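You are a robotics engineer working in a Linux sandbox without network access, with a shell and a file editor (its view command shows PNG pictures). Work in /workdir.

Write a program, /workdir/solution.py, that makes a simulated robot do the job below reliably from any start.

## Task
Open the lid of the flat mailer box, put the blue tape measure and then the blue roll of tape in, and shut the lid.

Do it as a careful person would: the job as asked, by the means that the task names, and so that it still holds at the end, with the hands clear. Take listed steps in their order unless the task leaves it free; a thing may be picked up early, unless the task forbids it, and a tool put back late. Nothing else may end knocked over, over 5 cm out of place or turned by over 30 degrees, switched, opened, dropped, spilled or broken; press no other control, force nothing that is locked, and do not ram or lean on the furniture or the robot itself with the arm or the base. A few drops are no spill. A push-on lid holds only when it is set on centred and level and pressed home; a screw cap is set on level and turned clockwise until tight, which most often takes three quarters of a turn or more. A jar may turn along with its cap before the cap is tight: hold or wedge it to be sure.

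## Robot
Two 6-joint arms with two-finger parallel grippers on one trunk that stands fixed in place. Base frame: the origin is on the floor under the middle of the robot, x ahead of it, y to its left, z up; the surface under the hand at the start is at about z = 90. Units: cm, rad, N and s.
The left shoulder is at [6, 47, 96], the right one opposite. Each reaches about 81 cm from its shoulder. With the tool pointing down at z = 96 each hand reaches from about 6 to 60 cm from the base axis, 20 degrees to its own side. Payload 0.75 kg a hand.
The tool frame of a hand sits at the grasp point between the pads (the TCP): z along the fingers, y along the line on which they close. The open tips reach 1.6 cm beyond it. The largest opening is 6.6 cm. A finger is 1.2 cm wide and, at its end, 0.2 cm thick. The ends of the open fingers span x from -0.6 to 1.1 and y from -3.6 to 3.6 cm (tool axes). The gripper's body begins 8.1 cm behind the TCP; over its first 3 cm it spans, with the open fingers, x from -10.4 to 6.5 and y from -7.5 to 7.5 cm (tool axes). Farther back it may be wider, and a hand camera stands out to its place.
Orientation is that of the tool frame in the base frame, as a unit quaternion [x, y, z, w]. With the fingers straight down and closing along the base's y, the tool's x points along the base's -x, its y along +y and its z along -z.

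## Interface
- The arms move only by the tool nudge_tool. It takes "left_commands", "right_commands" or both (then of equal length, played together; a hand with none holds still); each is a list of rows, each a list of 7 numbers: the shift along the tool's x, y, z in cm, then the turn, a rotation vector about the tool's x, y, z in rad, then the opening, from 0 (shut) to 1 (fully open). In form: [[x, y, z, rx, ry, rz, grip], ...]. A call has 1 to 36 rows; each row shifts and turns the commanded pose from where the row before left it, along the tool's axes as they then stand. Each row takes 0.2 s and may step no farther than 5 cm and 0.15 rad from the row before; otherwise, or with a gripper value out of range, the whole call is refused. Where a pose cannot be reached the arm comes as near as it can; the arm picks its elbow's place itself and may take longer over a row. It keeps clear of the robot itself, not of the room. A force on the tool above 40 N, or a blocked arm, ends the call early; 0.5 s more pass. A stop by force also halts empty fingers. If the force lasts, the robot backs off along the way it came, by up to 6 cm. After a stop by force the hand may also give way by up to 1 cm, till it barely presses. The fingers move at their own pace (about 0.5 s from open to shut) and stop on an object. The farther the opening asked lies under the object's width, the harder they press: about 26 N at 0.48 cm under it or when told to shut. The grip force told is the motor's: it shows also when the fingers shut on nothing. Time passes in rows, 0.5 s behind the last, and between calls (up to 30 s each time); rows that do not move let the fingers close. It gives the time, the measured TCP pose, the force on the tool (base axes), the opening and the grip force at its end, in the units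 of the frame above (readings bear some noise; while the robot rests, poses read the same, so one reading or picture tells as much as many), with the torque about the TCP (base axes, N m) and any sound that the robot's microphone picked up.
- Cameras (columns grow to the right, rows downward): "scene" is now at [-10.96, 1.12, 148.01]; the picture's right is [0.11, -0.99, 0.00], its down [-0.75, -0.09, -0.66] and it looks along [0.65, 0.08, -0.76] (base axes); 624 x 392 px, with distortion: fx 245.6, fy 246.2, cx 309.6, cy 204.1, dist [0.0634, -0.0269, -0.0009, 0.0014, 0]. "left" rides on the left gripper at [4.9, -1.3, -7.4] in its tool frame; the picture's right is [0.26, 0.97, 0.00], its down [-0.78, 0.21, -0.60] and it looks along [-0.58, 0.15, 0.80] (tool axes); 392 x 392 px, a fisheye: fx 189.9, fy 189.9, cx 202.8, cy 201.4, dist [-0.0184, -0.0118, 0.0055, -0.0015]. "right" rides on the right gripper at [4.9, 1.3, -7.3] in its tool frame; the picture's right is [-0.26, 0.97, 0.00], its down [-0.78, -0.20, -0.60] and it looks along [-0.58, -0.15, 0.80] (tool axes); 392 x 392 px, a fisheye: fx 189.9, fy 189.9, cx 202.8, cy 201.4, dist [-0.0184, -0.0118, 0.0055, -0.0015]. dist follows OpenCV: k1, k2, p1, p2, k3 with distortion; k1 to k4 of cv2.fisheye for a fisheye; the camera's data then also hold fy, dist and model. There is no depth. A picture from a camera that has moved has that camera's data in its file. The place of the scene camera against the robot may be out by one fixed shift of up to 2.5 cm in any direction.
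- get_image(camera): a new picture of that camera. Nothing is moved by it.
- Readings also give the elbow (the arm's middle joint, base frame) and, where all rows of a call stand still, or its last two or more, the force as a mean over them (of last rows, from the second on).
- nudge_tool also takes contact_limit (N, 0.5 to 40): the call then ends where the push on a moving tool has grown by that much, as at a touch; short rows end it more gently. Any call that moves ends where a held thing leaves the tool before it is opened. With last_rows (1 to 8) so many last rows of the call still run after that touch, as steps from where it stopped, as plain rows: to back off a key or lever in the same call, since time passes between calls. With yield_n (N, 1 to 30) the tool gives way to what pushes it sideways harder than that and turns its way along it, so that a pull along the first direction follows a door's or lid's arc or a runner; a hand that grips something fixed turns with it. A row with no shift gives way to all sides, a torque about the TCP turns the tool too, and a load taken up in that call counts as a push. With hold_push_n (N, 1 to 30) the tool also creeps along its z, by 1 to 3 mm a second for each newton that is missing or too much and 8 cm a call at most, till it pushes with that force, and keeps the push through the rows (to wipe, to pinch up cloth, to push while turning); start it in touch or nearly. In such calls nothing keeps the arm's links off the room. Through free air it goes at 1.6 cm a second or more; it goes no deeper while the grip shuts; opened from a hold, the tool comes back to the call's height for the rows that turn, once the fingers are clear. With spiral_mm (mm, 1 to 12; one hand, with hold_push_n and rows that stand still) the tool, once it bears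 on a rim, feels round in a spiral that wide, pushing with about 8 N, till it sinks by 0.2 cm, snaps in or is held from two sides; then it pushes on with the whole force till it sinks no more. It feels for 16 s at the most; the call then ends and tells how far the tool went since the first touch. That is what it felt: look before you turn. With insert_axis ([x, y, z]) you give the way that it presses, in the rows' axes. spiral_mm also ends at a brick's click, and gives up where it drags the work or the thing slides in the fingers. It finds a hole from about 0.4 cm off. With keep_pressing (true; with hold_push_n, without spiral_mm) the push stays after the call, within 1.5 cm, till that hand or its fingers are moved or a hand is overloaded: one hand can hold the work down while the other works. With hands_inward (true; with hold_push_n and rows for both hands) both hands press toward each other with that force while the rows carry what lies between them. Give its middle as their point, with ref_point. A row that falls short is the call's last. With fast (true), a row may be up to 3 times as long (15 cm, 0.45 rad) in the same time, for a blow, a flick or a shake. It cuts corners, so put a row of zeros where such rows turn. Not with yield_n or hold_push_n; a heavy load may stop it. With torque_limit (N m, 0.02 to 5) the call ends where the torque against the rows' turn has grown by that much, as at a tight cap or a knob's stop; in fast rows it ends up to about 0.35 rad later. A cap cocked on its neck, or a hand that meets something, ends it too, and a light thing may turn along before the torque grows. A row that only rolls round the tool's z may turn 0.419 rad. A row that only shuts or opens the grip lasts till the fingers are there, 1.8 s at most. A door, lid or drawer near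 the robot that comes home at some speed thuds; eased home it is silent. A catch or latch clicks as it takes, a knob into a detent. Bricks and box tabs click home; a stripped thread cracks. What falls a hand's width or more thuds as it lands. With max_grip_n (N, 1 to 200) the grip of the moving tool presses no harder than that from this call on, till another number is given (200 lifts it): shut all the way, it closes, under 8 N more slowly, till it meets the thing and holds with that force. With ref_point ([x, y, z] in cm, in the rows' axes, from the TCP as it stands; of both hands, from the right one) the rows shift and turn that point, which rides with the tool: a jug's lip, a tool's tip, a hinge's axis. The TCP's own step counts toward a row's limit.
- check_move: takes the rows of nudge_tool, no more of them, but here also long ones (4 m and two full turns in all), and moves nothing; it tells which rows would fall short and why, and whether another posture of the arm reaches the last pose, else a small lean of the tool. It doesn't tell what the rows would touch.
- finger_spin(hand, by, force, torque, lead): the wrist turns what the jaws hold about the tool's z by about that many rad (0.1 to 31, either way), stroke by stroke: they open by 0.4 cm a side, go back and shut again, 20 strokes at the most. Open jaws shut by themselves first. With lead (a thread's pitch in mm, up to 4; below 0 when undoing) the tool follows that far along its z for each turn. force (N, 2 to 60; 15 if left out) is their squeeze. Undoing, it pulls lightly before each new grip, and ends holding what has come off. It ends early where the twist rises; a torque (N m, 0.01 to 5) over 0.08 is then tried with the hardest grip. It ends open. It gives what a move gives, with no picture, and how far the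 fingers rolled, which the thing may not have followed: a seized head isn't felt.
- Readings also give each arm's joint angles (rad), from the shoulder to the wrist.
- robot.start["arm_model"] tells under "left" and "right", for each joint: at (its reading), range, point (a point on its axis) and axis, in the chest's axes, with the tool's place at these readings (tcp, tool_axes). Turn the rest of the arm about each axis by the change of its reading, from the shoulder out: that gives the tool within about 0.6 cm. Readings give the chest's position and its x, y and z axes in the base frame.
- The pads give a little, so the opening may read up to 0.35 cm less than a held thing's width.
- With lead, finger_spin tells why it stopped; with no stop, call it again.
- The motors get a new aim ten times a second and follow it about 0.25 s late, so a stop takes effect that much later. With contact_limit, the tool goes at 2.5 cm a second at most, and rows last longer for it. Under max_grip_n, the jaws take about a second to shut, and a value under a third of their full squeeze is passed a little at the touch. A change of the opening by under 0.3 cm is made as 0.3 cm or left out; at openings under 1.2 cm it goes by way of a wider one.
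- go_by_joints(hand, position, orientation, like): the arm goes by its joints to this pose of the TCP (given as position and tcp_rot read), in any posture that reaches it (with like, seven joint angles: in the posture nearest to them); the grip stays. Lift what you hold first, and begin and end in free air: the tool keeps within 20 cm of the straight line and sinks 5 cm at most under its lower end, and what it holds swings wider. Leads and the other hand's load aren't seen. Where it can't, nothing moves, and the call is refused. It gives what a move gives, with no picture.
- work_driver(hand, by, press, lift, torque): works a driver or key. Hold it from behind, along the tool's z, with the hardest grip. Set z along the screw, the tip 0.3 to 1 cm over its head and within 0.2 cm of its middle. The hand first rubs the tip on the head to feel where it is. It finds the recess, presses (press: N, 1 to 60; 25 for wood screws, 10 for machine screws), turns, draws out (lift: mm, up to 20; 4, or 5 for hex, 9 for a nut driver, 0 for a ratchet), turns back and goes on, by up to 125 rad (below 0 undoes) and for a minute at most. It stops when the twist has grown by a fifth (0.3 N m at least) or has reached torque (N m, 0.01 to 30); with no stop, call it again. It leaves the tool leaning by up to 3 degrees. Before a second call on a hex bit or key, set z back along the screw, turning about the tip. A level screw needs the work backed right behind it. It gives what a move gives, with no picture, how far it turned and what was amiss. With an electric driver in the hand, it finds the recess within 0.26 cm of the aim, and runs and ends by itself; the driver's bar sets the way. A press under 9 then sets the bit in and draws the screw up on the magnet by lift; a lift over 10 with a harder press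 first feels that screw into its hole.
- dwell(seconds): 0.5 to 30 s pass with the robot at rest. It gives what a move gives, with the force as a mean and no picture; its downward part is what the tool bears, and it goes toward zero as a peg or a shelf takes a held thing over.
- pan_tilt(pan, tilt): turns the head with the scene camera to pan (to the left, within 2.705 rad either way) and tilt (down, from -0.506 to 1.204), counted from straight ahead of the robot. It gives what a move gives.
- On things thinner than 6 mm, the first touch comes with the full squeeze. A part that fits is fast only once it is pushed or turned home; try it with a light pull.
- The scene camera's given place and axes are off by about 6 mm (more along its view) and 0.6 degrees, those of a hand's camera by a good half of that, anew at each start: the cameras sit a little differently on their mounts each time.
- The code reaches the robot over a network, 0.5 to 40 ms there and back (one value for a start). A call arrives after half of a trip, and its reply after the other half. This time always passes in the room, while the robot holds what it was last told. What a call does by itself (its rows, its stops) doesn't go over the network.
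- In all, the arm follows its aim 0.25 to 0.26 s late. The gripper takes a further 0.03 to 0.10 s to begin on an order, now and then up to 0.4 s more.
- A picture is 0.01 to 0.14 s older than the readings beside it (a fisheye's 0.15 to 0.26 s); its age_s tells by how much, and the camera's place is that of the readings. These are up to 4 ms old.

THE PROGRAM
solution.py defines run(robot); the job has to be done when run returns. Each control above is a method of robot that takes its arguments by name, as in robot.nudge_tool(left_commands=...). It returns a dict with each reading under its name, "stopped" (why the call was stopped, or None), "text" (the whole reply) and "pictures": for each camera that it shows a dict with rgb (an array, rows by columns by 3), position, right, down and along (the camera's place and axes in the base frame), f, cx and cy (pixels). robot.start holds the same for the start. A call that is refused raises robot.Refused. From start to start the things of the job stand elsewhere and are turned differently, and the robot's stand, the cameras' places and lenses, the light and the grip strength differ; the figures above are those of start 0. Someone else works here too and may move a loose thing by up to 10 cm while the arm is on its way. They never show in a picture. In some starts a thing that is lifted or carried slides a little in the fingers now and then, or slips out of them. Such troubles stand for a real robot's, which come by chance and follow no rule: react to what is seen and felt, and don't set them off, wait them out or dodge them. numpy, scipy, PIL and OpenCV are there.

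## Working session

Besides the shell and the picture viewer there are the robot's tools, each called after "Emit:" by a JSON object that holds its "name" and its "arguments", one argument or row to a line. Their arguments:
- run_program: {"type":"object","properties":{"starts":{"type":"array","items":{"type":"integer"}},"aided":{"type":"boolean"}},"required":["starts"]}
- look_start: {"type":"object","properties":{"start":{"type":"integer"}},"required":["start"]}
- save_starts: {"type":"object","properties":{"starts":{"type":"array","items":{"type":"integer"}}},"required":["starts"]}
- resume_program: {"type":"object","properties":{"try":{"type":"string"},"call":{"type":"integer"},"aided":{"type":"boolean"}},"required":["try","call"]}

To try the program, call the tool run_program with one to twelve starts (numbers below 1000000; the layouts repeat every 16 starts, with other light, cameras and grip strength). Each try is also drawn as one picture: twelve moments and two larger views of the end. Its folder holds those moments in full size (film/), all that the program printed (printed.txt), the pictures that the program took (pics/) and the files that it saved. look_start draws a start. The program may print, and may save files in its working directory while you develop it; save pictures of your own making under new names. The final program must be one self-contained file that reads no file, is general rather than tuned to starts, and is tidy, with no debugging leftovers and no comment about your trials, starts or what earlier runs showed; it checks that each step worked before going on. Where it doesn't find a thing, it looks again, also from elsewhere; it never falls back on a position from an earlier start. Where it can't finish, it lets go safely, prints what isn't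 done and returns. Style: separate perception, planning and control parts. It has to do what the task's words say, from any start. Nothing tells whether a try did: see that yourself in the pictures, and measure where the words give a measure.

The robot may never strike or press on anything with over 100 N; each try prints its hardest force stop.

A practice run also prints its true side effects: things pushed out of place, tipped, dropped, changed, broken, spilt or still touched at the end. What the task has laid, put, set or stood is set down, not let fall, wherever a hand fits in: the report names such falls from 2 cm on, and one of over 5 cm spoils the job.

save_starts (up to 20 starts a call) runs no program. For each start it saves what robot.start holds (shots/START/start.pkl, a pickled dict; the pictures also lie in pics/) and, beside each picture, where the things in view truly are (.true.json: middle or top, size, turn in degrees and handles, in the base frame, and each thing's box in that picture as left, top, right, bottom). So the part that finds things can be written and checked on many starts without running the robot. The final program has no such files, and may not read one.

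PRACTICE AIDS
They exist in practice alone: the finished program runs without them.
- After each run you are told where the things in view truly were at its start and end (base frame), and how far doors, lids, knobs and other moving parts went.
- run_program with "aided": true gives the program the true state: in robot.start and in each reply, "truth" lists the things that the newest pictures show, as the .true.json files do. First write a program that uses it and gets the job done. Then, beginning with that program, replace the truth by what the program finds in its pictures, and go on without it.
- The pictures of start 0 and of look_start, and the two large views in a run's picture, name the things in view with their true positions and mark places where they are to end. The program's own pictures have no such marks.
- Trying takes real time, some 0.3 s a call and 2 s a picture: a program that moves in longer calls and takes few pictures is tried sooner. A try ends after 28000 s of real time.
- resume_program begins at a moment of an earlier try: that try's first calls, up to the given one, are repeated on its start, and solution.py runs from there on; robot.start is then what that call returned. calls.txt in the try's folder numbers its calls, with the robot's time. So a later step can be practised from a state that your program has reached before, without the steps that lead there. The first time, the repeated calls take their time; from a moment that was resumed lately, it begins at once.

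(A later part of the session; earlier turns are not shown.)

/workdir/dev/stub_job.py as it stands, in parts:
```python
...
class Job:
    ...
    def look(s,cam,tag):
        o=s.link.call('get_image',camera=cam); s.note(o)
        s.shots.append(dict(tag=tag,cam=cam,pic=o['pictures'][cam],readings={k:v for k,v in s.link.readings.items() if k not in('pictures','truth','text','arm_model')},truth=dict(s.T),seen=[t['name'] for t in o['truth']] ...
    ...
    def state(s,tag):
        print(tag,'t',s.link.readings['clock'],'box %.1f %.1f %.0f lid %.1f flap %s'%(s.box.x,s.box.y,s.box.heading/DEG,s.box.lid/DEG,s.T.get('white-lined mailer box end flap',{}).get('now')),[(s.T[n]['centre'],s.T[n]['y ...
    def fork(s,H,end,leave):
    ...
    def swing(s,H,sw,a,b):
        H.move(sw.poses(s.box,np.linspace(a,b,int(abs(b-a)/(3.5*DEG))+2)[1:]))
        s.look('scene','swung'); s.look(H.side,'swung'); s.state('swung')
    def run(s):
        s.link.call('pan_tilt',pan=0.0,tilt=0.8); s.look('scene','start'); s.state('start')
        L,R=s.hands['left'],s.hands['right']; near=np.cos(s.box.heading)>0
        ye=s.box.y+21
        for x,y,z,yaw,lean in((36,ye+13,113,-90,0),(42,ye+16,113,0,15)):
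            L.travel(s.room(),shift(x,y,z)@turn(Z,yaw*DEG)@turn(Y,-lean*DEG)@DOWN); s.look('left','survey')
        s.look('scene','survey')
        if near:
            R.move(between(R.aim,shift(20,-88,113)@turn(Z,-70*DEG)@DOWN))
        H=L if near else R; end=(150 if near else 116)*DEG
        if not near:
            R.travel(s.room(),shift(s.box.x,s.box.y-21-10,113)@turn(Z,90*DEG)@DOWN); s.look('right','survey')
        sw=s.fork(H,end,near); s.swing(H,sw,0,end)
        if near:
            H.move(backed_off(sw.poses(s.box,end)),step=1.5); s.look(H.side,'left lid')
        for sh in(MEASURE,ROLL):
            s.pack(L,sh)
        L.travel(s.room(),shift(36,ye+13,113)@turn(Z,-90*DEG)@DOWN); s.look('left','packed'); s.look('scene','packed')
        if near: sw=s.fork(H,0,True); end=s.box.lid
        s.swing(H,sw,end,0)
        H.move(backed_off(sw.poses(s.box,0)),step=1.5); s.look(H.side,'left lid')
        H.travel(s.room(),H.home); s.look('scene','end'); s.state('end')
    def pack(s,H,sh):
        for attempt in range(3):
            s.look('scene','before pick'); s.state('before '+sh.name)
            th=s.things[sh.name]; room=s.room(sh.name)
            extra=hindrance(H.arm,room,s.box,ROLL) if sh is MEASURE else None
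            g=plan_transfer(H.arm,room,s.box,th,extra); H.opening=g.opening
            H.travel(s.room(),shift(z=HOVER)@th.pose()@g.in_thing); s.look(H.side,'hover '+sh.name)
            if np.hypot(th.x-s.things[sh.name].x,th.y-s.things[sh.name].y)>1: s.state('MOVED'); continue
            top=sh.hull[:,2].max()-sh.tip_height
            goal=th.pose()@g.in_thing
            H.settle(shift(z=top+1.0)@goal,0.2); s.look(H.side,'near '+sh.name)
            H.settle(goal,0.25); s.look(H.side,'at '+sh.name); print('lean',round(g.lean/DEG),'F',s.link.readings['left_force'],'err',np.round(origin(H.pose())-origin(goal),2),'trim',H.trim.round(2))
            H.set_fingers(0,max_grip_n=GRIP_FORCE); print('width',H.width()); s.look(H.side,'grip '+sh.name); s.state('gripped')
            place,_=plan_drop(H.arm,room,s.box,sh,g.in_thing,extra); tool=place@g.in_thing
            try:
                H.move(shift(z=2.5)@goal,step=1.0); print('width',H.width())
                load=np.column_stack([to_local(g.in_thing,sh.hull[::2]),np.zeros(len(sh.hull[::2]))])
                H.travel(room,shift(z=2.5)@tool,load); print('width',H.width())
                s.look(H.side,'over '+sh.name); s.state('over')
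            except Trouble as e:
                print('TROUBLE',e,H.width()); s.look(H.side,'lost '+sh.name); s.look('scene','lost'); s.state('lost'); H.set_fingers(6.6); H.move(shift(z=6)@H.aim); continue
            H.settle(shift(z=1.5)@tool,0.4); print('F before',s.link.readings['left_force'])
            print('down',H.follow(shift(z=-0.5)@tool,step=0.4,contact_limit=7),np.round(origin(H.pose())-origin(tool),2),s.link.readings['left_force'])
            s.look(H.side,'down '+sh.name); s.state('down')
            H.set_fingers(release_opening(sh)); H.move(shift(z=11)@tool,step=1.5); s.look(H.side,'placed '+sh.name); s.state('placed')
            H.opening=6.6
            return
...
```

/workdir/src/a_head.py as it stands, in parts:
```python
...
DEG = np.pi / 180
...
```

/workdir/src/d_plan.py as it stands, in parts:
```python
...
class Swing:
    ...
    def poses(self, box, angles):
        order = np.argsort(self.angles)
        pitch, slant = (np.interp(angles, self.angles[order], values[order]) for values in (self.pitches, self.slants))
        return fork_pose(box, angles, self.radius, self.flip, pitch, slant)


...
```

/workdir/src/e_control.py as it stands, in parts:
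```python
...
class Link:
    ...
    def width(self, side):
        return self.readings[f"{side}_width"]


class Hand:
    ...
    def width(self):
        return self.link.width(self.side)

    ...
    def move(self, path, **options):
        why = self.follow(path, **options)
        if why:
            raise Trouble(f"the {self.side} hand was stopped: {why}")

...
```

View /workdir/dev/m0.png

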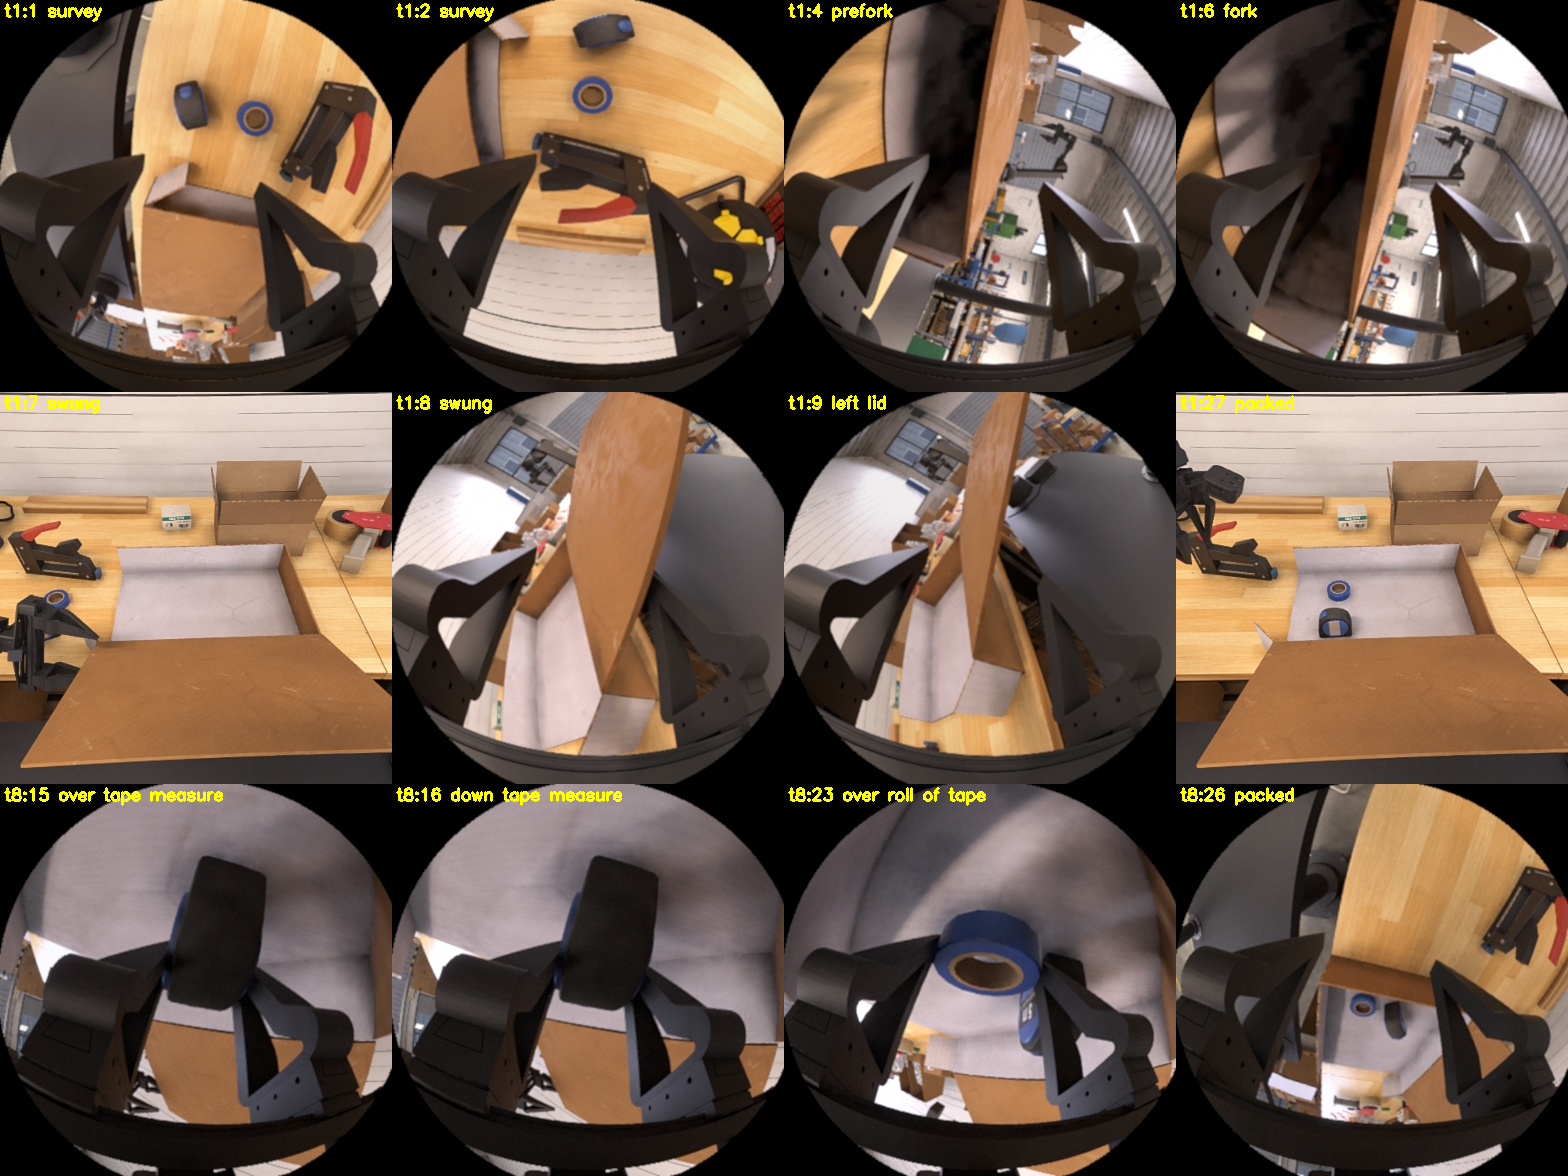

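```bash
cd /workdir; python3 - <<'E'
s=open('dev/stub_job.py').read()
s=s.replace("""        H.move(sw.poses(s.box,np.linspace(a,b,int(abs(b-a)/(3.5*DEG))+2)[1:]))
        s.look('scene','swung'); s.look(H.side,'swung'); s.state('swung')""","""        box=s.box; print('swing r',sw.radius,'flip',round(sw.flip),'pitch',(sw.pitches/DEG).round(),'slant',(sw.slants/DEG).round())
        out=[]
        for part in np.array_split(np.linspace(a,b,int(abs(b-a)/(3.5*DEG))+2)[1:],5):
            H.move(sw.poses(box,part)); s.look('scene','swinging'); out.append('%.0f:(%.1f %.1f %.0f lid %.0f)'%(part[-1]/DEG,s.box.x,s.box.y,s.box.heading/DEG,s.box.lid/DEG))
        print(*out); s.look(H.side,'swung')""")
s=s.replace("(150 if near else 116)","(150 if near else 108)")
s=s.replace("print(tag,'t',s.link.readings['clock'],","if tag in('start','gripped','forked','down') or tag.startswith('before'): return\n        print(tag,")
s=s.replace("print('width',H.width())\n","pass\n").replace("; print('F before',s.link.readings['left_force'])","")
open('dev/stub_job.py','w').write(s)
E
cat src/a_head.py src/b_models.py src/d_plan.py src/e_control.py dev/stub_job.py > solution.py
```

```text
(no output)
```

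Emit:
{"name": "run_program", "arguments": {
  "starts": [17,14,12,3],
  "aided": true
}}

```text
start 17: the program ran to its end; ended at 135 s after 97 calls; force stops 0; side effects: none; picture: runs/005_start17/film.png
truly, at the start (base frame, cm): white-lined mailer box lid middle [42.8, -4.5, 99.0], turned to -0.0 degrees (shut 0.0, open 150.0); tape measure middle [33.9, 31.7, 93.3], turned 115.0 degrees; white-lined mailer box middle [42.8, -4.5, 94.4], turned 87.0 degrees; insulating tape roll middle [43.9, 31.7, 90.9], turned -40.0 degrees; staple gun lever middle [54.8, 35.6, 103.2], turned to -0.0 degrees (shut 0.0, open 22.0); cable reel fourth socket flap middle [56.8, 64.4, 106.4], turned to 0.0 degrees (shut 0.0, open 95.0); cable reel first socket flap middle [60.4, 60.3, 109.6], turned to 0.0 degrees (shut 0.0, open 95.0); tape gun middle [42.6, -69.9, 93.3], turned -86.0 degrees; staple gun middle [54.5, 33.6, 96.1], turned -99.0 degrees; tape gun tape roll middle [49.8, -63.8, 92.8], turned to 0.1 degrees (shut 0.0, open 360.0); white-lined mailer box end flap middle [32.4, 19.4, 94.6], turned to 43.0 degrees (shut 0.0, open 120.0); cable reel third socket flap middle [58.8, 62.0, 100.9], turned to -0.0 degrees (shut 0.0, open 95.0); cable reel second socket flap middle [62.5, 58.0, 104.1], turned to -0.0 degrees (shut 0.0, open 95.0); tape gun middle [63.8, -48.6, 93.3], turned -112.0 degrees; staple gun magazine slider middle [52.9, 23.4, 91.6], slid to 0.0 (shut 0.0, open 9.0); cable reel drum middle [65.4, 66.3, 105.2], turned to 0.0 degrees (shut 0.0, open 360.0)
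truly, at the end (base frame, cm): white-lined mailer box lid middle [40.7, -3.9, 99.0], turned to -0.0 degrees (shut 0.0, open 150.0); tape measure middle [34.5, 6.5, 93.7], turned 90.0 degrees; white-lined mailer box middle [40.7, -3.9, 94.4], turned 92.0 degrees; insulating tape roll middle [46.7, 5.7, 91.3], turned -65.0 degrees; staple gun lever middle [54.8, 35.6, 103.2], turned to -0.0 degrees (shut 0.0, open 22.0); marker cap middle [42.8, -86.0, 91.0], turned -84.0 degrees; sachet middle [42.8, -94.5, 90.8]; cable reel fourth socket flap middle [56.8, 64.4, 106.4], turned to 0.0 degrees (shut 0.0, open 95.0); cable reel first socket flap middle [60.4, 60.3, 109.6], turned to 0.0 degrees (shut 0.0, open 95.0); staple gun middle [54.5, 33.6, 96.1], turned -99.0 degrees; tape gun middle [42.6, -69.9, 93.3], turned -86.0 degrees; white-lined mailer box end flap middle [28.2, 18.9, 94.6], turned to 43.0 degrees (shut 0.0, open 120.0); cable reel third socket flap middle [58.8, 62.0, 100.9], turned to -0.0 degrees (shut 0.0, open 95.0); tape gun pressure roller middle [47.0, -75.3, 93.6], turned to -0.0 degrees (shut 0.0, open 360.0); sachet middle [36.4, -111.4, 90.8]; cable reel second socket flap middle [62.5, 58.0, 104.1], turned to -0.0 degrees (shut 0.0, open 95.0)
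truly, parts that move: white-lined mailer box lid turns from 0 (shut) to 150 (open) degrees: -0 at the start, -0 to 150 on the way, -0 at the end; staple gun lever turns from 0 (shut) to 22 (open) degrees: -0 at the start, -0 to -0 on the way, -0 at the end; cable reel fourth socket flap turns from 0 (shut) to 95 (open) degrees: 0 at the start, 0 to 0 on the way, 0 at the end; cable reel first socket flap turns from 0 (shut) to 95 (open) degrees: 0 at the start, 0 to 0 on the way, 0 at the end; tape gun tape roll turns from 0 (shut) to 360 (open) degrees: 0.1 at the start, 0.1 to 0.1 on the way, 0.1 at the end; white-lined mailer box end flap turns from 0 (shut) to 120 (open) degrees: 43 at the start, 43 to 43 on the way, 43 at the end; cable reel third socket flap turns from 0 (shut) to 95 (open) degrees: -0 at the start, -0 to -0 on the way, -0 at the end; cable reel second socket flap turns from 0 (shut) to 95 (open) degrees: -0 at the start, -0 to -0 on the way, -0 at the end
swing r 13 flip 0 pitch [13. 13. 13. 13.  6.  6. -1. -1. -1. -1. -1. -1. -8.] slant [0. 0. 0. 0. 0. 0. 0. 0. 0. 0. 0. 0. 0.]
31:(42.7 -4.5 -3 lid 15) 63:(42.3 -4.6 -2 lid 44) 94:(40.8 -3.9 2 lid 66) 122:(40.7 -3.9 2 lid 94) 150:(40.7 -3.9 2 lid 150)
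lean 0 F [1.6, -0.8, 6.8] err [-0.04 -0.03  0.12] trim [-0.09  0.11 -0.43]
width 3.28
over box 40.7 -3.9 2 lid 150.0 flap 43.0 [([34.5, 6.5, 95.8], 91.0, 0), ([43.9, 31.7, 90.9], -40.0, 0)]
down stopped in row 5 (left hand): the force on the tool changed by as much as was asked; the commanded pose now lies on the row's line, as far along as the tool got [0.17 0.01 0.01] [-1.3, 1.8, -2.7]
placed box 40.7 -3.9 2 lid 150.0 flap 43.0 [([34.5, 6.5, 93.7], 90.0, 1), ([43.9, 31.7, 90.9], -40.0, 0)]
lean 20 F [2.4, -0.9, 6.5] err [0.01 0.01 0.07] trim [-0.07  0.22 -1.06]
width 5.64
over box 40.7 -3.9 2 lid 150.0 flap 43.0 [([34.5, 6.5, 93.7], 90.0, 1), ([46.9, 6.0, 93.6], -64.0, 15)]
down stopped in row 5 (left hand): the force on the tool changed by as much as was asked; the commanded pose now lies on the row's line, as far along as the tool got [-0.1  -0.04  0.92] [-13.7, 13.5, -5.8]
placed box 40.7 -3.9 2 lid 150.0 flap 43.0 [([34.5, 6.5, 93.7], 90.0, 1), ([46.7, 5.7, 91.3], -65.0, 0)]
swing r 18 flip 0 pitch [-8. -1. -1. -1. -1. -1. -1. -1. -1. -1. -1.  6.  6.] slant [20. 20. 20. 10.  0.  0.  0.  0.  0.  0.  0.  0.  0.]
119:(40.7 -3.9 2 lid 130) 87:(40.7 -3.9 2 lid 97) 56:(40.7 -3.9 2 lid 58) 28:(40.7 -3.9 2 lid 20) 0:(40.7 -3.9 2 lid -0)
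end box 40.7 -3.9 2 lid -0.0 flap 43.0 [([34.5, 6.5, 93.7], 90.0, 1), ([46.7, 5.7, 91.3], -65.0, 0)]

start 14: the program crashed; ended at 1 s after 2 calls; force stops 0; side effects: none; picture: runs/005_start14/film.png
truly, at the start (base frame, cm): white-lined mailer box lid middle [40.4, -26.0, 99.0], turned to -0.0 degrees (shut 0.0, open 150.0); tape measure middle [28.7, 27.4, 93.3], turned 39.0 degrees; white-lined mailer box middle [40.4, -26.0, 94.4], turned 87.0 degrees; insulating tape roll middle [38.9, 6.2, 90.9], turned -142.0 degrees; cable reel fourth socket flap middle [56.8, 49.4, 106.4], turned to 0.0 degrees (shut 0.0, open 95.0); cable reel first socket flap middle [60.4, 45.3, 109.6], turned to 0.0 degrees (shut 0.0, open 95.0); cable reel third socket flap middle [58.8, 47.0, 100.9], turned to -0.0 degrees (shut 0.0, open 95.0); order box long front flap middle [60.4, -35.0, 104.6], turned to 108.0 degrees (shut 0.0, open 190.0); cable reel second socket flap middle [62.5, 43.0, 104.1], turned to -0.0 degrees (shut 0.0, open 95.0); cable reel drum middle [65.4, 51.3, 105.2], turned to 0.0 degrees (shut 0.0, open 360.0); staple gun lever middle [54.8, 20.6, 103.2], turned to -0.0 degrees (shut 0.0, open 22.0); cable reel middle [65.8, 51.7, 105.8], turned -48.0 degrees; order box short right flap middle [70.0, -47.7, 104.2], turned to 102.0 degrees (shut 0.0, open 190.0); staple gun middle [54.5, 18.6, 96.1], turned -99.0 degrees; tape gun middle [63.8, -63.6, 93.3], turned -112.0 degrees; tape gun tape roll middle [49.8, -78.8, 92.8], turned to 0.1 degrees (shut 0.0, open 360.0)
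truly, at the end (base frame, cm): white-lined mailer box lid middle [40.4, -26.0, 99.0], turned to -0.0 degrees (shut 0.0, open 150.0); tape measure middle [28.7, 27.4, 93.3], turned 39.0 degrees; white-lined mailer box middle [40.4, -26.0, 94.4], turned 87.0 degrees; insulating tape roll middle [38.9, 6.2, 90.9], turned -142.0 degrees; cable reel fourth socket flap middle [56.8, 49.4, 106.4], turned to 0.0 degrees (shut 0.0, open 95.0); cable reel first socket flap middle [60.4, 45.3, 109.6], turned to 0.0 degrees (shut 0.0, open 95.0); cable reel third socket flap middle [58.8, 47.0, 100.9], turned to -0.0 degrees (shut 0.0, open 95.0); order box long front flap middle [60.4, -35.0, 104.6], turned to 108.0 degrees (shut 0.0, open 190.0); cable reel second socket flap middle [62.5, 43.0, 104.1], turned to -0.0 degrees (shut 0.0, open 95.0); cable reel drum middle [65.4, 51.3, 105.2], turned to 0.0 degrees (shut 0.0, open 360.0); staple gun lever middle [54.8, 20.6, 103.2], turned to -0.0 degrees (shut 0.0, open 22.0); cable reel middle [65.8, 51.7, 105.8], turned -48.0 degrees; order box short right flap middle [70.0, -47.7, 104.2], turned to 102.0 degrees (shut 0.0, open 190.0); staple gun middle [54.5, 18.6, 96.1], turned -99.0 degrees; tape gun middle [63.8, -63.6, 93.3], turned -112.0 degrees; tape gun tape roll middle [49.8, -78.8, 92.8], turned to 0.1 degrees (shut 0.0, open 360.0)
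truly, parts that move: white-lined mailer box lid turns from 0 (shut) to 150 (open) degrees: -0 at the start, -0 to -0 on the way, -0 at the end; cable reel fourth socket flap turns from 0 (shut) to 95 (open) degrees: 0 at the start, 0 to 0 on the way, 0 at the end; cable reel first socket flap turns from 0 (shut) to 95 (open) degrees: 0 at the start, 0 to 0 on the way, 0 at the end; cable reel third socket flap turns from 0 (shut) to 95 (open) degrees: -0 at the start, -0 to -0 on the way, -0 at the end; order box long front flap turns from 0 (shut) to 190 (open) degrees: 108 at the start, 108 to 108 on the way, 108 at the end; cable reel second socket flap turns from 0 (shut) to 95 (open) degrees: -0 at the start, -0 to -0 on the way, -0 at the end; cable reel drum turns from 0 (shut) to 360 (open) degrees: 0 at the start, 0 to 0 on the way, 0 at the end; staple gun lever turns from 0 (shut) to 22 (open) degrees: -0 at the start, -0 to -0 on the way, -0 at the end
Traceback (most recent call last):
  File "solution.py", line 720, in run
    try: j.run()
         ~~~~~^^
  File "solution.py", line 674, in run
    L.travel(s.room(),shift(x,y,z)@turn(Z,yaw*DEG)@turn(Y,-lean*DEG)@DOWN); s.look('left','survey')
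    ~~~~~~~~^^^^^^^^^^^^^^^^^^^^^^^^^^^^^^^^^^^^^^^^^^^^^^^^^^^^^^^^^^^^^^
  File "solution.py", line 616, in travel
    path = plan_travel(self.arm, room, shift(*-self.trim) @ self.aim, goal, balls)
  File "solution.py", line 356, in plan_travel
    raise Trouble("found no way for the arm")
<run_path>.Trouble: found no way for the arm

start 12: the program crashed; ended at 73 s after 56 calls; force stops 1, the hardest at 40 N; side effects: mailer flap was changed; tape measure is still touched; tape measure was dropped, not set down; tape measure was let fall 6 cm into its place; picture: runs/005_start12/film.png
truly, at the start (base frame, cm): white-lined mailer box lid middle [37.7, -12.8, 99.0], turned to -0.0 degrees (shut 0.0, open 150.0); tape measure middle [27.1, 16.0, 93.3], turned -125.0 degrees; white-lined mailer box middle [37.7, -12.8, 94.4], turned 85.0 degrees; insulating tape roll middle [42.3, 15.4, 90.9], turned 114.0 degrees; cable reel fourth socket flap middle [56.8, 59.4, 106.4], turned to 0.0 degrees (shut 0.0, open 95.0); cable reel first socket flap middle [60.4, 55.3, 109.6], turned to 0.0 degrees (shut 0.0, open 95.0); staple gun lever middle [54.8, 30.6, 103.2], turned to -0.0 degrees (shut 0.0, open 22.0); cable reel third socket flap middle [58.8, 57.0, 100.9], turned to -0.0 degrees (shut 0.0, open 95.0); cable reel second socket flap middle [62.5, 53.0, 104.1], turned to -0.0 degrees (shut 0.0, open 95.0); staple gun middle [54.5, 28.6, 96.1], turned -99.0 degrees; tape gun middle [42.6, -74.9, 93.3], turned -86.0 degrees; tape gun tape roll middle [49.8, -68.8, 92.8], turned to 0.1 degrees (shut 0.0, open 360.0); order box long front flap middle [60.4, -25.0, 104.6], turned to 108.0 degrees (shut 0.0, open 190.0); cable reel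 drum middle [65.4, 61.3, 105.2], turned to 0.0 degrees (shut 0.0, open 360.0); tape gun middle [63.8, -53.6, 93.3], turned -112.0 degrees; white-lined mailer box end flap middle [28.3, 11.5, 94.6], turned to 43.0 degrees (shut 0.0, open 120.0)
truly, at the end (base frame, cm): white-lined mailer box lid middle [10.5, -10.5, 106.2], turned to 150.0 degrees (shut 0.0, open 150.0); tape measure middle [31.3, 14.9, 91.6], turned -129.0 degrees; white-lined mailer box middle [37.5, -12.8, 94.4], turned 85.0 degrees; insulating tape roll middle [42.3, 15.4, 90.9], turned 114.0 degrees; white-lined mailer box end flap middle [28.5, 10.2, 94.6], turned to 22.4 degrees (shut 0.0, open 120.0); staple gun middle [54.5, 28.6, 96.1], turned -99.0 degrees; staple gun lever middle [54.8, 30.6, 103.2], turned to -0.0 degrees (shut 0.0, open 22.0); marker cap middle [42.8, -91.0, 91.0], turned -84.0 degrees; tape gun middle [42.6, -74.9, 93.3], turned -86.0 degrees; sachet middle [42.8, -99.5, 90.8]; tape gun pressure roller middle [47.0, -80.3, 93.6], turned to -0.0 degrees (shut 0.0, open 360.0); marker pen middle [48.2, -90.4, 90.8], turned -84.0 degrees; sachet middle [36.4, -116.4, 90.8]; tape gun tape roll middle [49.8, -68.8, 92.8], turned to 0.1 degrees (shut 0.0, open 360.0); marker pen middle [57.3, -85.7, 90.8], turned 108.0 degrees; clear bag of wall plugs middle [54.9, -108.4, 94.8]
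truly, parts that move: white-lined mailer box lid turns from 0 (shut) to 150 (open) degrees: -0 at the start, -0 to 150 on the way, 150 at the end; cable reel fourth socket flap turns from 0 (shut) to 95 (open) degrees: 0 at the start, 0 to 0 on the way, 0 at the end; cable reel first socket flap turns from 0 (shut) to 95 (open) degrees: 0 at the start, 0 to 0 on the way, 0 at the end; staple gun lever turns from 0 (shut) to 22 (open) degrees: -0 at the start, -0 to -0 on the way, -0 at the end; cable reel third socket flap turns from 0 (shut) to 95 (open) degrees: -0 at the start, -0 to -0 on the way, -0 at the end; cable reel second socket flap turns from 0 (shut) to 95 (open) degrees: -0 at the start, -0 to -0 on the way, -0 at the end; tape gun tape roll turns from 0 (shut) to 360 (open) degrees: 0.1 at the start, 0.1 to 0.1 on the way, 0.1 at the end; order box long front flap turns from 0 (shut) to 190 (open) degrees: 108 at the start, 108 to 108 on the way, 108 at the end
swing r 23 flip 0 pitch [20. 13.  6. -1. -1. -1. -1. -1. -1. -1. -1. -1. -1.] slant [20. 20. 20. 20. 20. 20. 20. 20. 20. 20. 20. 20. 20.]
31:(37.6 -12.9 -5 lid 18) 63:(37.5 -12.8 -5 lid 52) 94:(37.5 -12.8 -5 lid 86) 122:(37.5 -12.8 -5 lid 132) 150:(37.5 -12.8 -5 lid 150)
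lean 36 F [3.3, -1.7, 6.5] err [ 0.08 -0.03  0.06] trim [-0.13 -0.12 -0.32]
width 3.17
TROUBLE the left hand was stopped: stopped in row 6 (left hand): the held thing left the tool; the commanded pose is now the measured one 0.0
lost box 37.5 -12.8 -5 lid 150.0 flap 22.8 [([31.3, 15.1, 91.6], -130.0, 90), ([42.3, 15.4, 90.9], 114.0, 0)]
Traceback (most recent call last):
  File "solution.py", line 720, in run
    try: j.run()
         ~~~~~^^
  File "solution.py", line 685, in run
    s.pack(L,sh)
    ~~~~~~^^^^^^
  File "solution.py", line 702, in pack
    H.settle(goal,0.25); s.look(H.side,'at '+sh.name); print('lean',round(g.lean/DEG),'F',s.link.readings['left_force'],'err',np.round(origin(H.pose())-origin(goal),2),'trim',H.trim.round(2))
    ~~~~~~~~^^^^^^^^^^^
  File "solution.py", line 628, in settle
    self.move(goal, step=1.5)
    ~~~~~~~~~^^^^^^^^^^^^^^^^
  File "solution.py", line 609, in move
    raise Trouble(f"the {self.side} hand was stopped: {why}")
<run_path>.Trouble: the left hand was stopped: stopped in row 1 (left hand): the force on the tool passed its limit at 40 N (the readings are from after the stop); the commanded pose is now the measured one

start 3: the program ran to its end; ended at 104 s after 87 calls; force stops 0; side effects: none; picture: runs/005_start3/film.png
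truly, at the start (base frame, cm): white-lined mailer box lid middle [38.9, -14.7, 99.0], turned to -0.0 degrees (shut 0.0, open 150.0); tape measure middle [46.0, 38.2, 93.3], turned -10.0 degrees; white-lined mailer box middle [38.9, -14.7, 94.4], turned -93.0 degrees; insulating tape roll middle [32.0, 34.9, 90.9], turned 153.0 degrees; white-lined mailer box end flap middle [49.1, -38.6, 94.6], turned to 43.0 degrees (shut 0.0, open 120.0); staple gun lever middle [54.8, 35.6, 103.2], turned to -0.0 degrees (shut 0.0, open 22.0); cable reel fourth socket flap middle [56.8, 64.4, 106.4], turned to 0.0 degrees (shut 0.0, open 95.0); tape gun middle [42.6, -69.9, 93.3], turned -86.0 degrees; cable reel first socket flap middle [60.4, 60.3, 109.6], turned to 0.0 degrees (shut 0.0, open 95.0); staple gun middle [54.5, 33.6, 96.1], turned -99.0 degrees; tape gun tape roll middle [49.8, -63.8, 92.8], turned to 0.1 degrees (shut 0.0, open 360.0); cable reel third socket flap middle [58.8, 62.0, 100.9], turned to -0.0 degrees (shut 0.0, open 95.0); cable reel second socket flap middle [62.5, 58.0, 104.1], turned to -0.0 degrees (shut 0.0, open 95.0); tape gun pressure roller middle [47.0, -75.3, 93.6], turned to -0.0 degrees (shut 0.0, open 360.0); tape gun middle [63.8, -48.6, 93.3], turned -112.0 degrees; staple gun magazine slider middle [52.9, 23.4, 91.6], slid to 0.0 (shut 0.0, open 9.0)
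truly, at the end (base frame, cm): white-lined mailer box lid middle [40.3, -13.1, 99.0], turned to -0.0 degrees (shut 0.0, open 150.0); tape measure middle [45.3, -3.4, 93.7], turned -39.0 degrees; white-lined mailer box middle [40.3, -13.1, 94.4], turned -94.0 degrees; insulating tape roll middle [38.4, 30.9, 90.9], turned 151.0 degrees; staple gun lever middle [54.8, 35.6, 103.2], turned to -0.0 degrees (shut 0.0, open 22.0); staple gun magazine slider middle [52.9, 23.4, 91.6], slid to 0.0 (shut 0.0, open 9.0); staple gun middle [54.5, 33.6, 96.1], turned -99.0 degrees; white-lined mailer box end flap middle [50.2, -37.2, 94.6], turned to 43.0 degrees (shut 0.0, open 120.0); tape gun middle [42.6, -69.9, 93.3], turned -86.0 degrees; tape gun tape roll middle [49.8, -63.8, 92.8], turned to 0.1 degrees (shut 0.0, open 360.0); tape gun pressure roller middle [47.0, -75.3, 93.6], turned to -0.0 degrees (shut 0.0, open 360.0); tape gun middle [63.8, -48.6, 93.3], turned -112.0 degrees; order box long front flap middle [60.4, -20.0, 104.6], turned to 108.0 degrees (shut 0.0, open 190.0); tape gun pressure roller middle [65.3, -55.4, 93.6], turned to -0.0 degrees (shut 0.0, open 360.0); order box short left flap middle [70.0, -7.3, 104.2], turned to 102.0 degrees (shut 0.0, open 190.0); order box short right flap middle [70.0, -32.7, 104.2], turned to 102.0 degrees (shut 0.0, open 190.0)
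truly, parts that move: white-lined mailer box lid turns from 0 (shut) to 150 (open) degrees: -0 at the start, -0 to 102.1 on the way, -0 at the end; white-lined mailer box end flap turns from 0 (shut) to 120 (open) degrees: 43 at the start, 43 to 43 on the way, 43 at the end; staple gun lever turns from 0 (shut) to 22 (open) degrees: -0 at the start, -0 to -0 on the way, -0 at the end; cable reel fourth socket flap turns from 0 (shut) to 95 (open) degrees: 0 at the start, 0 to 0 on the way, 0 at the end; cable reel first socket flap turns from 0 (shut) to 95 (open) degrees: 0 at the start, 0 to 0 on the way, 0 at the end; tape gun tape roll turns from 0 (shut) to 360 (open) degrees: 0.1 at the start, 0.1 to 0.1 on the way, 0.1 at the end; cable reel third socket flap turns from 0 (shut) to 95 (open) degrees: -0 at the start, -0 to -0 on the way, -0 at the end; cable reel second socket flap turns from 0 (shut) to 95 (open) degrees: -0 at the start, -0 to -0 on the way, -0 at the end
swing r 23 flip 0 pitch [ 13.   6.  -1.  -1.  -1.  -1.  -1.  -1.  -8. -16.] slant [0. 0. 0. 0. 0. 0. 0. 0. 0. 0.]
24:(39.0 -14.7 -183 lid 16) 45:(39.0 -14.8 -183 lid 37) 66:(39.0 -14.8 -183 lid 58) 87:(39.0 -14.8 -183 lid 80) 108:(39.0 -14.8 -183 lid 101)
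lean 36 F [1.3, -2.1, 8.6] err [0.02 0.04 0.06] trim [-0.08  0.08 -0.46]
width 3.21
over box 39.0 -14.8 -183 lid 101.8 flap 43.0 [([44.1, -4.3, 95.1], -38.0, 1), ([32.0, 34.9, 90.9], 153.0, 0)]
down stopped in row 4 (left hand): the force on the tool changed by as much as was asked; the commanded pose now lies on the row's line, as far along as the tool got [ 0.01 -0.07  0.98] [3.8, -5.4, 0.6]
placed box 39.0 -14.8 -183 lid 101.9 flap 43.0 [([44.1, -4.8, 93.7], -38.0, 1), ([32.0, 34.9, 90.9], 153.0, 0)]
lean 20 F [0.1, -1.6, 8.2] err [ 0.05 -0.06  0.11] trim [ 0.09  0.29 -1.01]
width 0.0
over box 39.0 -14.8 -183 lid 101.9 flap 43.0 [([44.1, -4.8, 93.7], -38.0, 1), ([38.4, 30.9, 90.9], 151.0, 0)]
down None [-0.02 -0.06 -0.26] [0.1, -0.9, 6.2]
placed box 40.3 -13.1 -184 lid 102.1 flap 43.0 [([45.3, -3.4, 93.7], -39.0, 1), ([38.4, 30.9, 90.9], 151.0, 0)]
swing r 23 flip 0 pitch [ 13.   6.  -1.  -1.  -1.  -1.  -1.  -1.  -8. -16.] slant [0. 0. 0. 0. 0. 0. 0. 0. 0. 0.]
84:(40.3 -13.1 -184 lid 93) 63:(40.3 -13.1 -184 lid 71) 42:(40.3 -13.1 -184 lid 35) 21:(40.3 -13.1 -184 lid 14) 0:(40.3 -13.1 -184 lid -0)
end box 40.3 -13.1 -184 lid -0.0 flap 43.0 [([45.3, -3.4, 93.7], -39.0, 1), ([38.4, 30.9, 90.9], 151.0, 0)]
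```

```bash
cd /workdir && ls && wc -l src/* dev/*.py && cat src/a_head.py src/b_models.py
```

```text
dev
pics
runs
shots
solution.py
src
start0
  107 src/a_head.py
  105 src/b_models.py
  320 src/d_plan.py
  102 src/e_control.py
   45 dev/base.py
   21 dev/cam.py
   32 dev/e1.py
   46 dev/e2.py
   26 dev/grip_overlay.py
   12 dev/mont.py
   40 dev/plan_test.py
   14 dev/show.py
   87 dev/stub_job.py
  957 total
"""Open the flat mailer box, put the tape measure and then the roll of tape in, and shut it.

The box has no wall at one end. A hand slides its open fingers round the lid's edge there, like a
fork, and swings the lid. If the other hand does the packing, the first one keeps the lid up;
otherwise it lays the lid right back and takes it up again afterwards.

Parts: geometry, models, perception, planning, control, the job.
Lengths are in cm, angles in rad; a pose is a 4 x 4 matrix, and most functions take stacks of them.
"""
import itertools
from dataclasses import dataclass, field, replace

import cv2
import numpy as np
from scipy import ndimage
from scipy.spatial.transform import Rotation

# ======================================================================================
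# Geometry
# ======================================================================================

X, Y, Z = np.eye(3)
DEG = np.pi / 180


def shift(x=0.0, y=0.0, z=0.0):
    """Pose that only translates."""
    offset = np.stack(np.broadcast_arrays(x, y, z), -1)
    pose = np.tile(np.eye(4), offset.shape[:-1] + (1, 1))
    pose[..., :3, 3] = offset
    return pose


def twist(vector):
    """Pose that only rotates, by a rotation vector."""
    vector = np.asarray(vector, float)
    pose = np.tile(np.eye(4), vector.shape[:-1] + (1, 1))
    matrices = Rotation.from_rotvec(vector.reshape(-1, 3)).as_matrix()
    pose[..., :3, :3] = matrices.reshape(vector.shape[:-1] + (3, 3))
    return pose


def turn(axis, angle):
    return twist(np.multiply.outer(angle, axis))


def rotation_vector(pose):
    return Rotation.from_matrix(pose[..., :3, :3]).as_rotvec()


def origin(pose):
    return pose[..., :3, 3]


def transform(pose, points):
    """Points (n, 3) given in the pose's frame, as (..., n, 3) in the outer frame."""
    return points @ np.swapaxes(pose[..., :3, :3], -1, -2) + pose[..., None, :3, 3]


def to_local(pose, points):
    return (points - origin(pose)) @ pose[:3, :3]


def length(vectors):
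    return np.linalg.norm(vectors, axis=-1)


def unit(vectors):
    return vectors / np.maximum(length(vectors), 1e-9)[..., None]


def dot(a, b):
    return np.sum(a * b, -1)


def wrap(angle):
    return (angle + np.pi) % (2 * np.pi) - np.pi


def grid(*axes):
    """All combinations of the values, as one flat array for each axis."""
    return [a.ravel() for a in np.meshgrid(*axes, indexing="ij")]


DOWN = turn(Y, np.pi)


@dataclass
class Block:
    """A cuboid that spans low..high in the frame of its pose."""
    pose: np.ndarray
    low: tuple
    high: tuple

    def distance(self, points):
        local = to_local(self.pose, points)
        beyond = np.maximum(np.array(self.low) - local, local - np.array(self.high))
        return length(np.maximum(beyond, 0)) + np.minimum(beyond.max(-1), 0)

    def corners(self):
        return transform(self.pose, np.array(list(itertools.product(*zip(self.low, self.high)))))


class Trouble(Exception):
    """A step cannot be done."""


# ======================================================================================
# Models of the box, the things and the hand
# ======================================================================================

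BENCH_Z = 90.0
HALF_DEPTH, HALF_LENGTH, WALL_HEIGHT, CARD = 14.5, 21.0, 8.8, 0.4
FLAP_LENGTH, FLAP_ANGLE = 7.0, 43 * DEG
LID_STOP = 150 * DEG


@dataclass
class Box:
    """The mailer box. Its x runs from the hinge to the front wall, its y to the open end."""
    x: float
    y: float
    heading: float
    lid: float = 0.0

    def pose(self):
        return shift(self.x, self.y, BENCH_Z) @ turn(Z, self.heading)

    def lid_pose(self, angle):
        """The lid's frame: x from the hinge to the free edge, z out of its outer face."""
        return self.pose() @ shift(-HALF_DEPTH, 0, WALL_HEIGHT + CARD / 2) @ turn(Y, -angle)

    def lid_block(self, half_thickness=CARD / 2):
        return Block(self.lid_pose(self.lid), (0, -HALF_LENGTH, -half_thickness),
                     (2 * HALF_DEPTH, HALF_LENGTH, half_thickness))

    def flap_block(self):
        root = shift(0.3 - HALF_DEPTH, HALF_LENGTH - 0.3) @ turn(Z, FLAP_ANGLE)
        return Block(self.pose() @ root, (0, -CARD / 2, 0.5), (FLAP_LENGTH, CARD / 2, WALL_HEIGHT))

    def wall_blocks(self):
        """Hinge wall, front wall and the closed end."""
        d, l, h, pose = HALF_DEPTH, HALF_LENGTH, WALL_HEIGHT, self.pose()
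        return [Block(pose, (-d, -l, 0), (CARD - d, l, h)), Block(pose, (d - CARD, -l, 0), (d, l, h)),
                Block(pose, (-d, -l, 0), (d, CARD - l, h))]

    def depth_inside(self, points):
        """How far points lie inside the outline of the box, seen from above."""
        local = np.abs(to_local(self.pose(), points))
        return np.minimum(HALF_DEPTH - local[..., 0], HALF_LENGTH - local[..., 1])


@dataclass(frozen=True)
class Shape:
    """A thing at rest: a hull over the origin of its frame, and how it is to be gripped."""
    name: str
    hull: np.ndarray = field(compare=False)
    width: float
    grip_yaws: tuple = field(compare=False)
    grip_shifts: tuple = field(compare=False)
    tip_height: float = field(compare=False)
    openings: tuple = field(compare=False)


def ring(radius, count, start=0.0, end=2 * np.pi):
    angles = np.linspace(start, end, count, endpoint=end - start < 6)
    return radius * np.column_stack([np.cos(angles), np.sin(angles)])


ROLL_RADIUS, ROLL_HEIGHT = 2.5, 1.9
MEASURE_OUTLINE = np.vstack([ring(3.3, 13, 0, np.pi) + (0, 3.4), [(-3.3, 0), (3.3, 0)]])

ROLL = Shape("roll of tape", np.array([(x, y, z) for x, y in ring(ROLL_RADIUS, 24) for z in (0, ROLL_HEIGHT)]),
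             2 * ROLL_RADIUS, tuple(np.arange(24) * 15 * DEG), (0.0,), 0.45, (6.6,))
MEASURE = Shape("tape measure", np.array([(x, y, z) for x, z in MEASURE_OUTLINE for y in (-1.6, 1.6)]),
                3.2, (0.0, np.pi), (0.0, -1.0, 1.0), 2.9, (6.6, 5.2))


@dataclass
class Thing:
    shape: Shape
    x: float
    y: float
    yaw: float = 0.0
    z: float = BENCH_Z

    def pose(self):
        return shift(self.x, self.y, self.z) @ turn(Z, self.yaw)

    def block(self):
        return Block(self.pose(), self.shape.hull.min(0), self.shape.hull.max(0))


FULL_OPENING, TIP_REACH, TIP_HALF_WIDTH, PAD_MIDDLE = 6.6, 1.6, 0.85, 0.25
FINGER_SECTIONS = ((1.25, 0.5, 0.35), (0.2, 0.75, 0.45), (-1.3, 1.0, 0.65), (-3.0, 1.25, 0.9),
                   (-5.0, 1.55, 1.2), (-7.0, 1.5, 1.3))
BODY_BALLS = np.array([(x, y, -9.7, 1.8) for x in (-0.8, 1.1) for y in (-6, -3, 0, 3, 6)]
                      + [(5.2, y, -7.9, 1.4) for y in (-1.3, 1.3)]
                      + [(-8.7, 0, -11.3, 3.1), (-5, 0, -12, 2.2), (3.3, 0, -9, 1.6),
                         (0, 0, -13.5, 3.2), (0, 0, -17, 3.5)])


def finger_balls(opening):
    """Balls (x, y, z, radius) in the tool frame that cover both fingers."""
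    return np.array([(PAD_MIDDLE + k * spread, side * (opening / 2 + radius), z, radius)
                     for z, spread, radius in FINGER_SECTIONS for k in (-1, 0, 1) for side in (-1, 1)])


def hand_balls(opening):
    return np.vstack([finger_balls(opening), BODY_BALLS])
```

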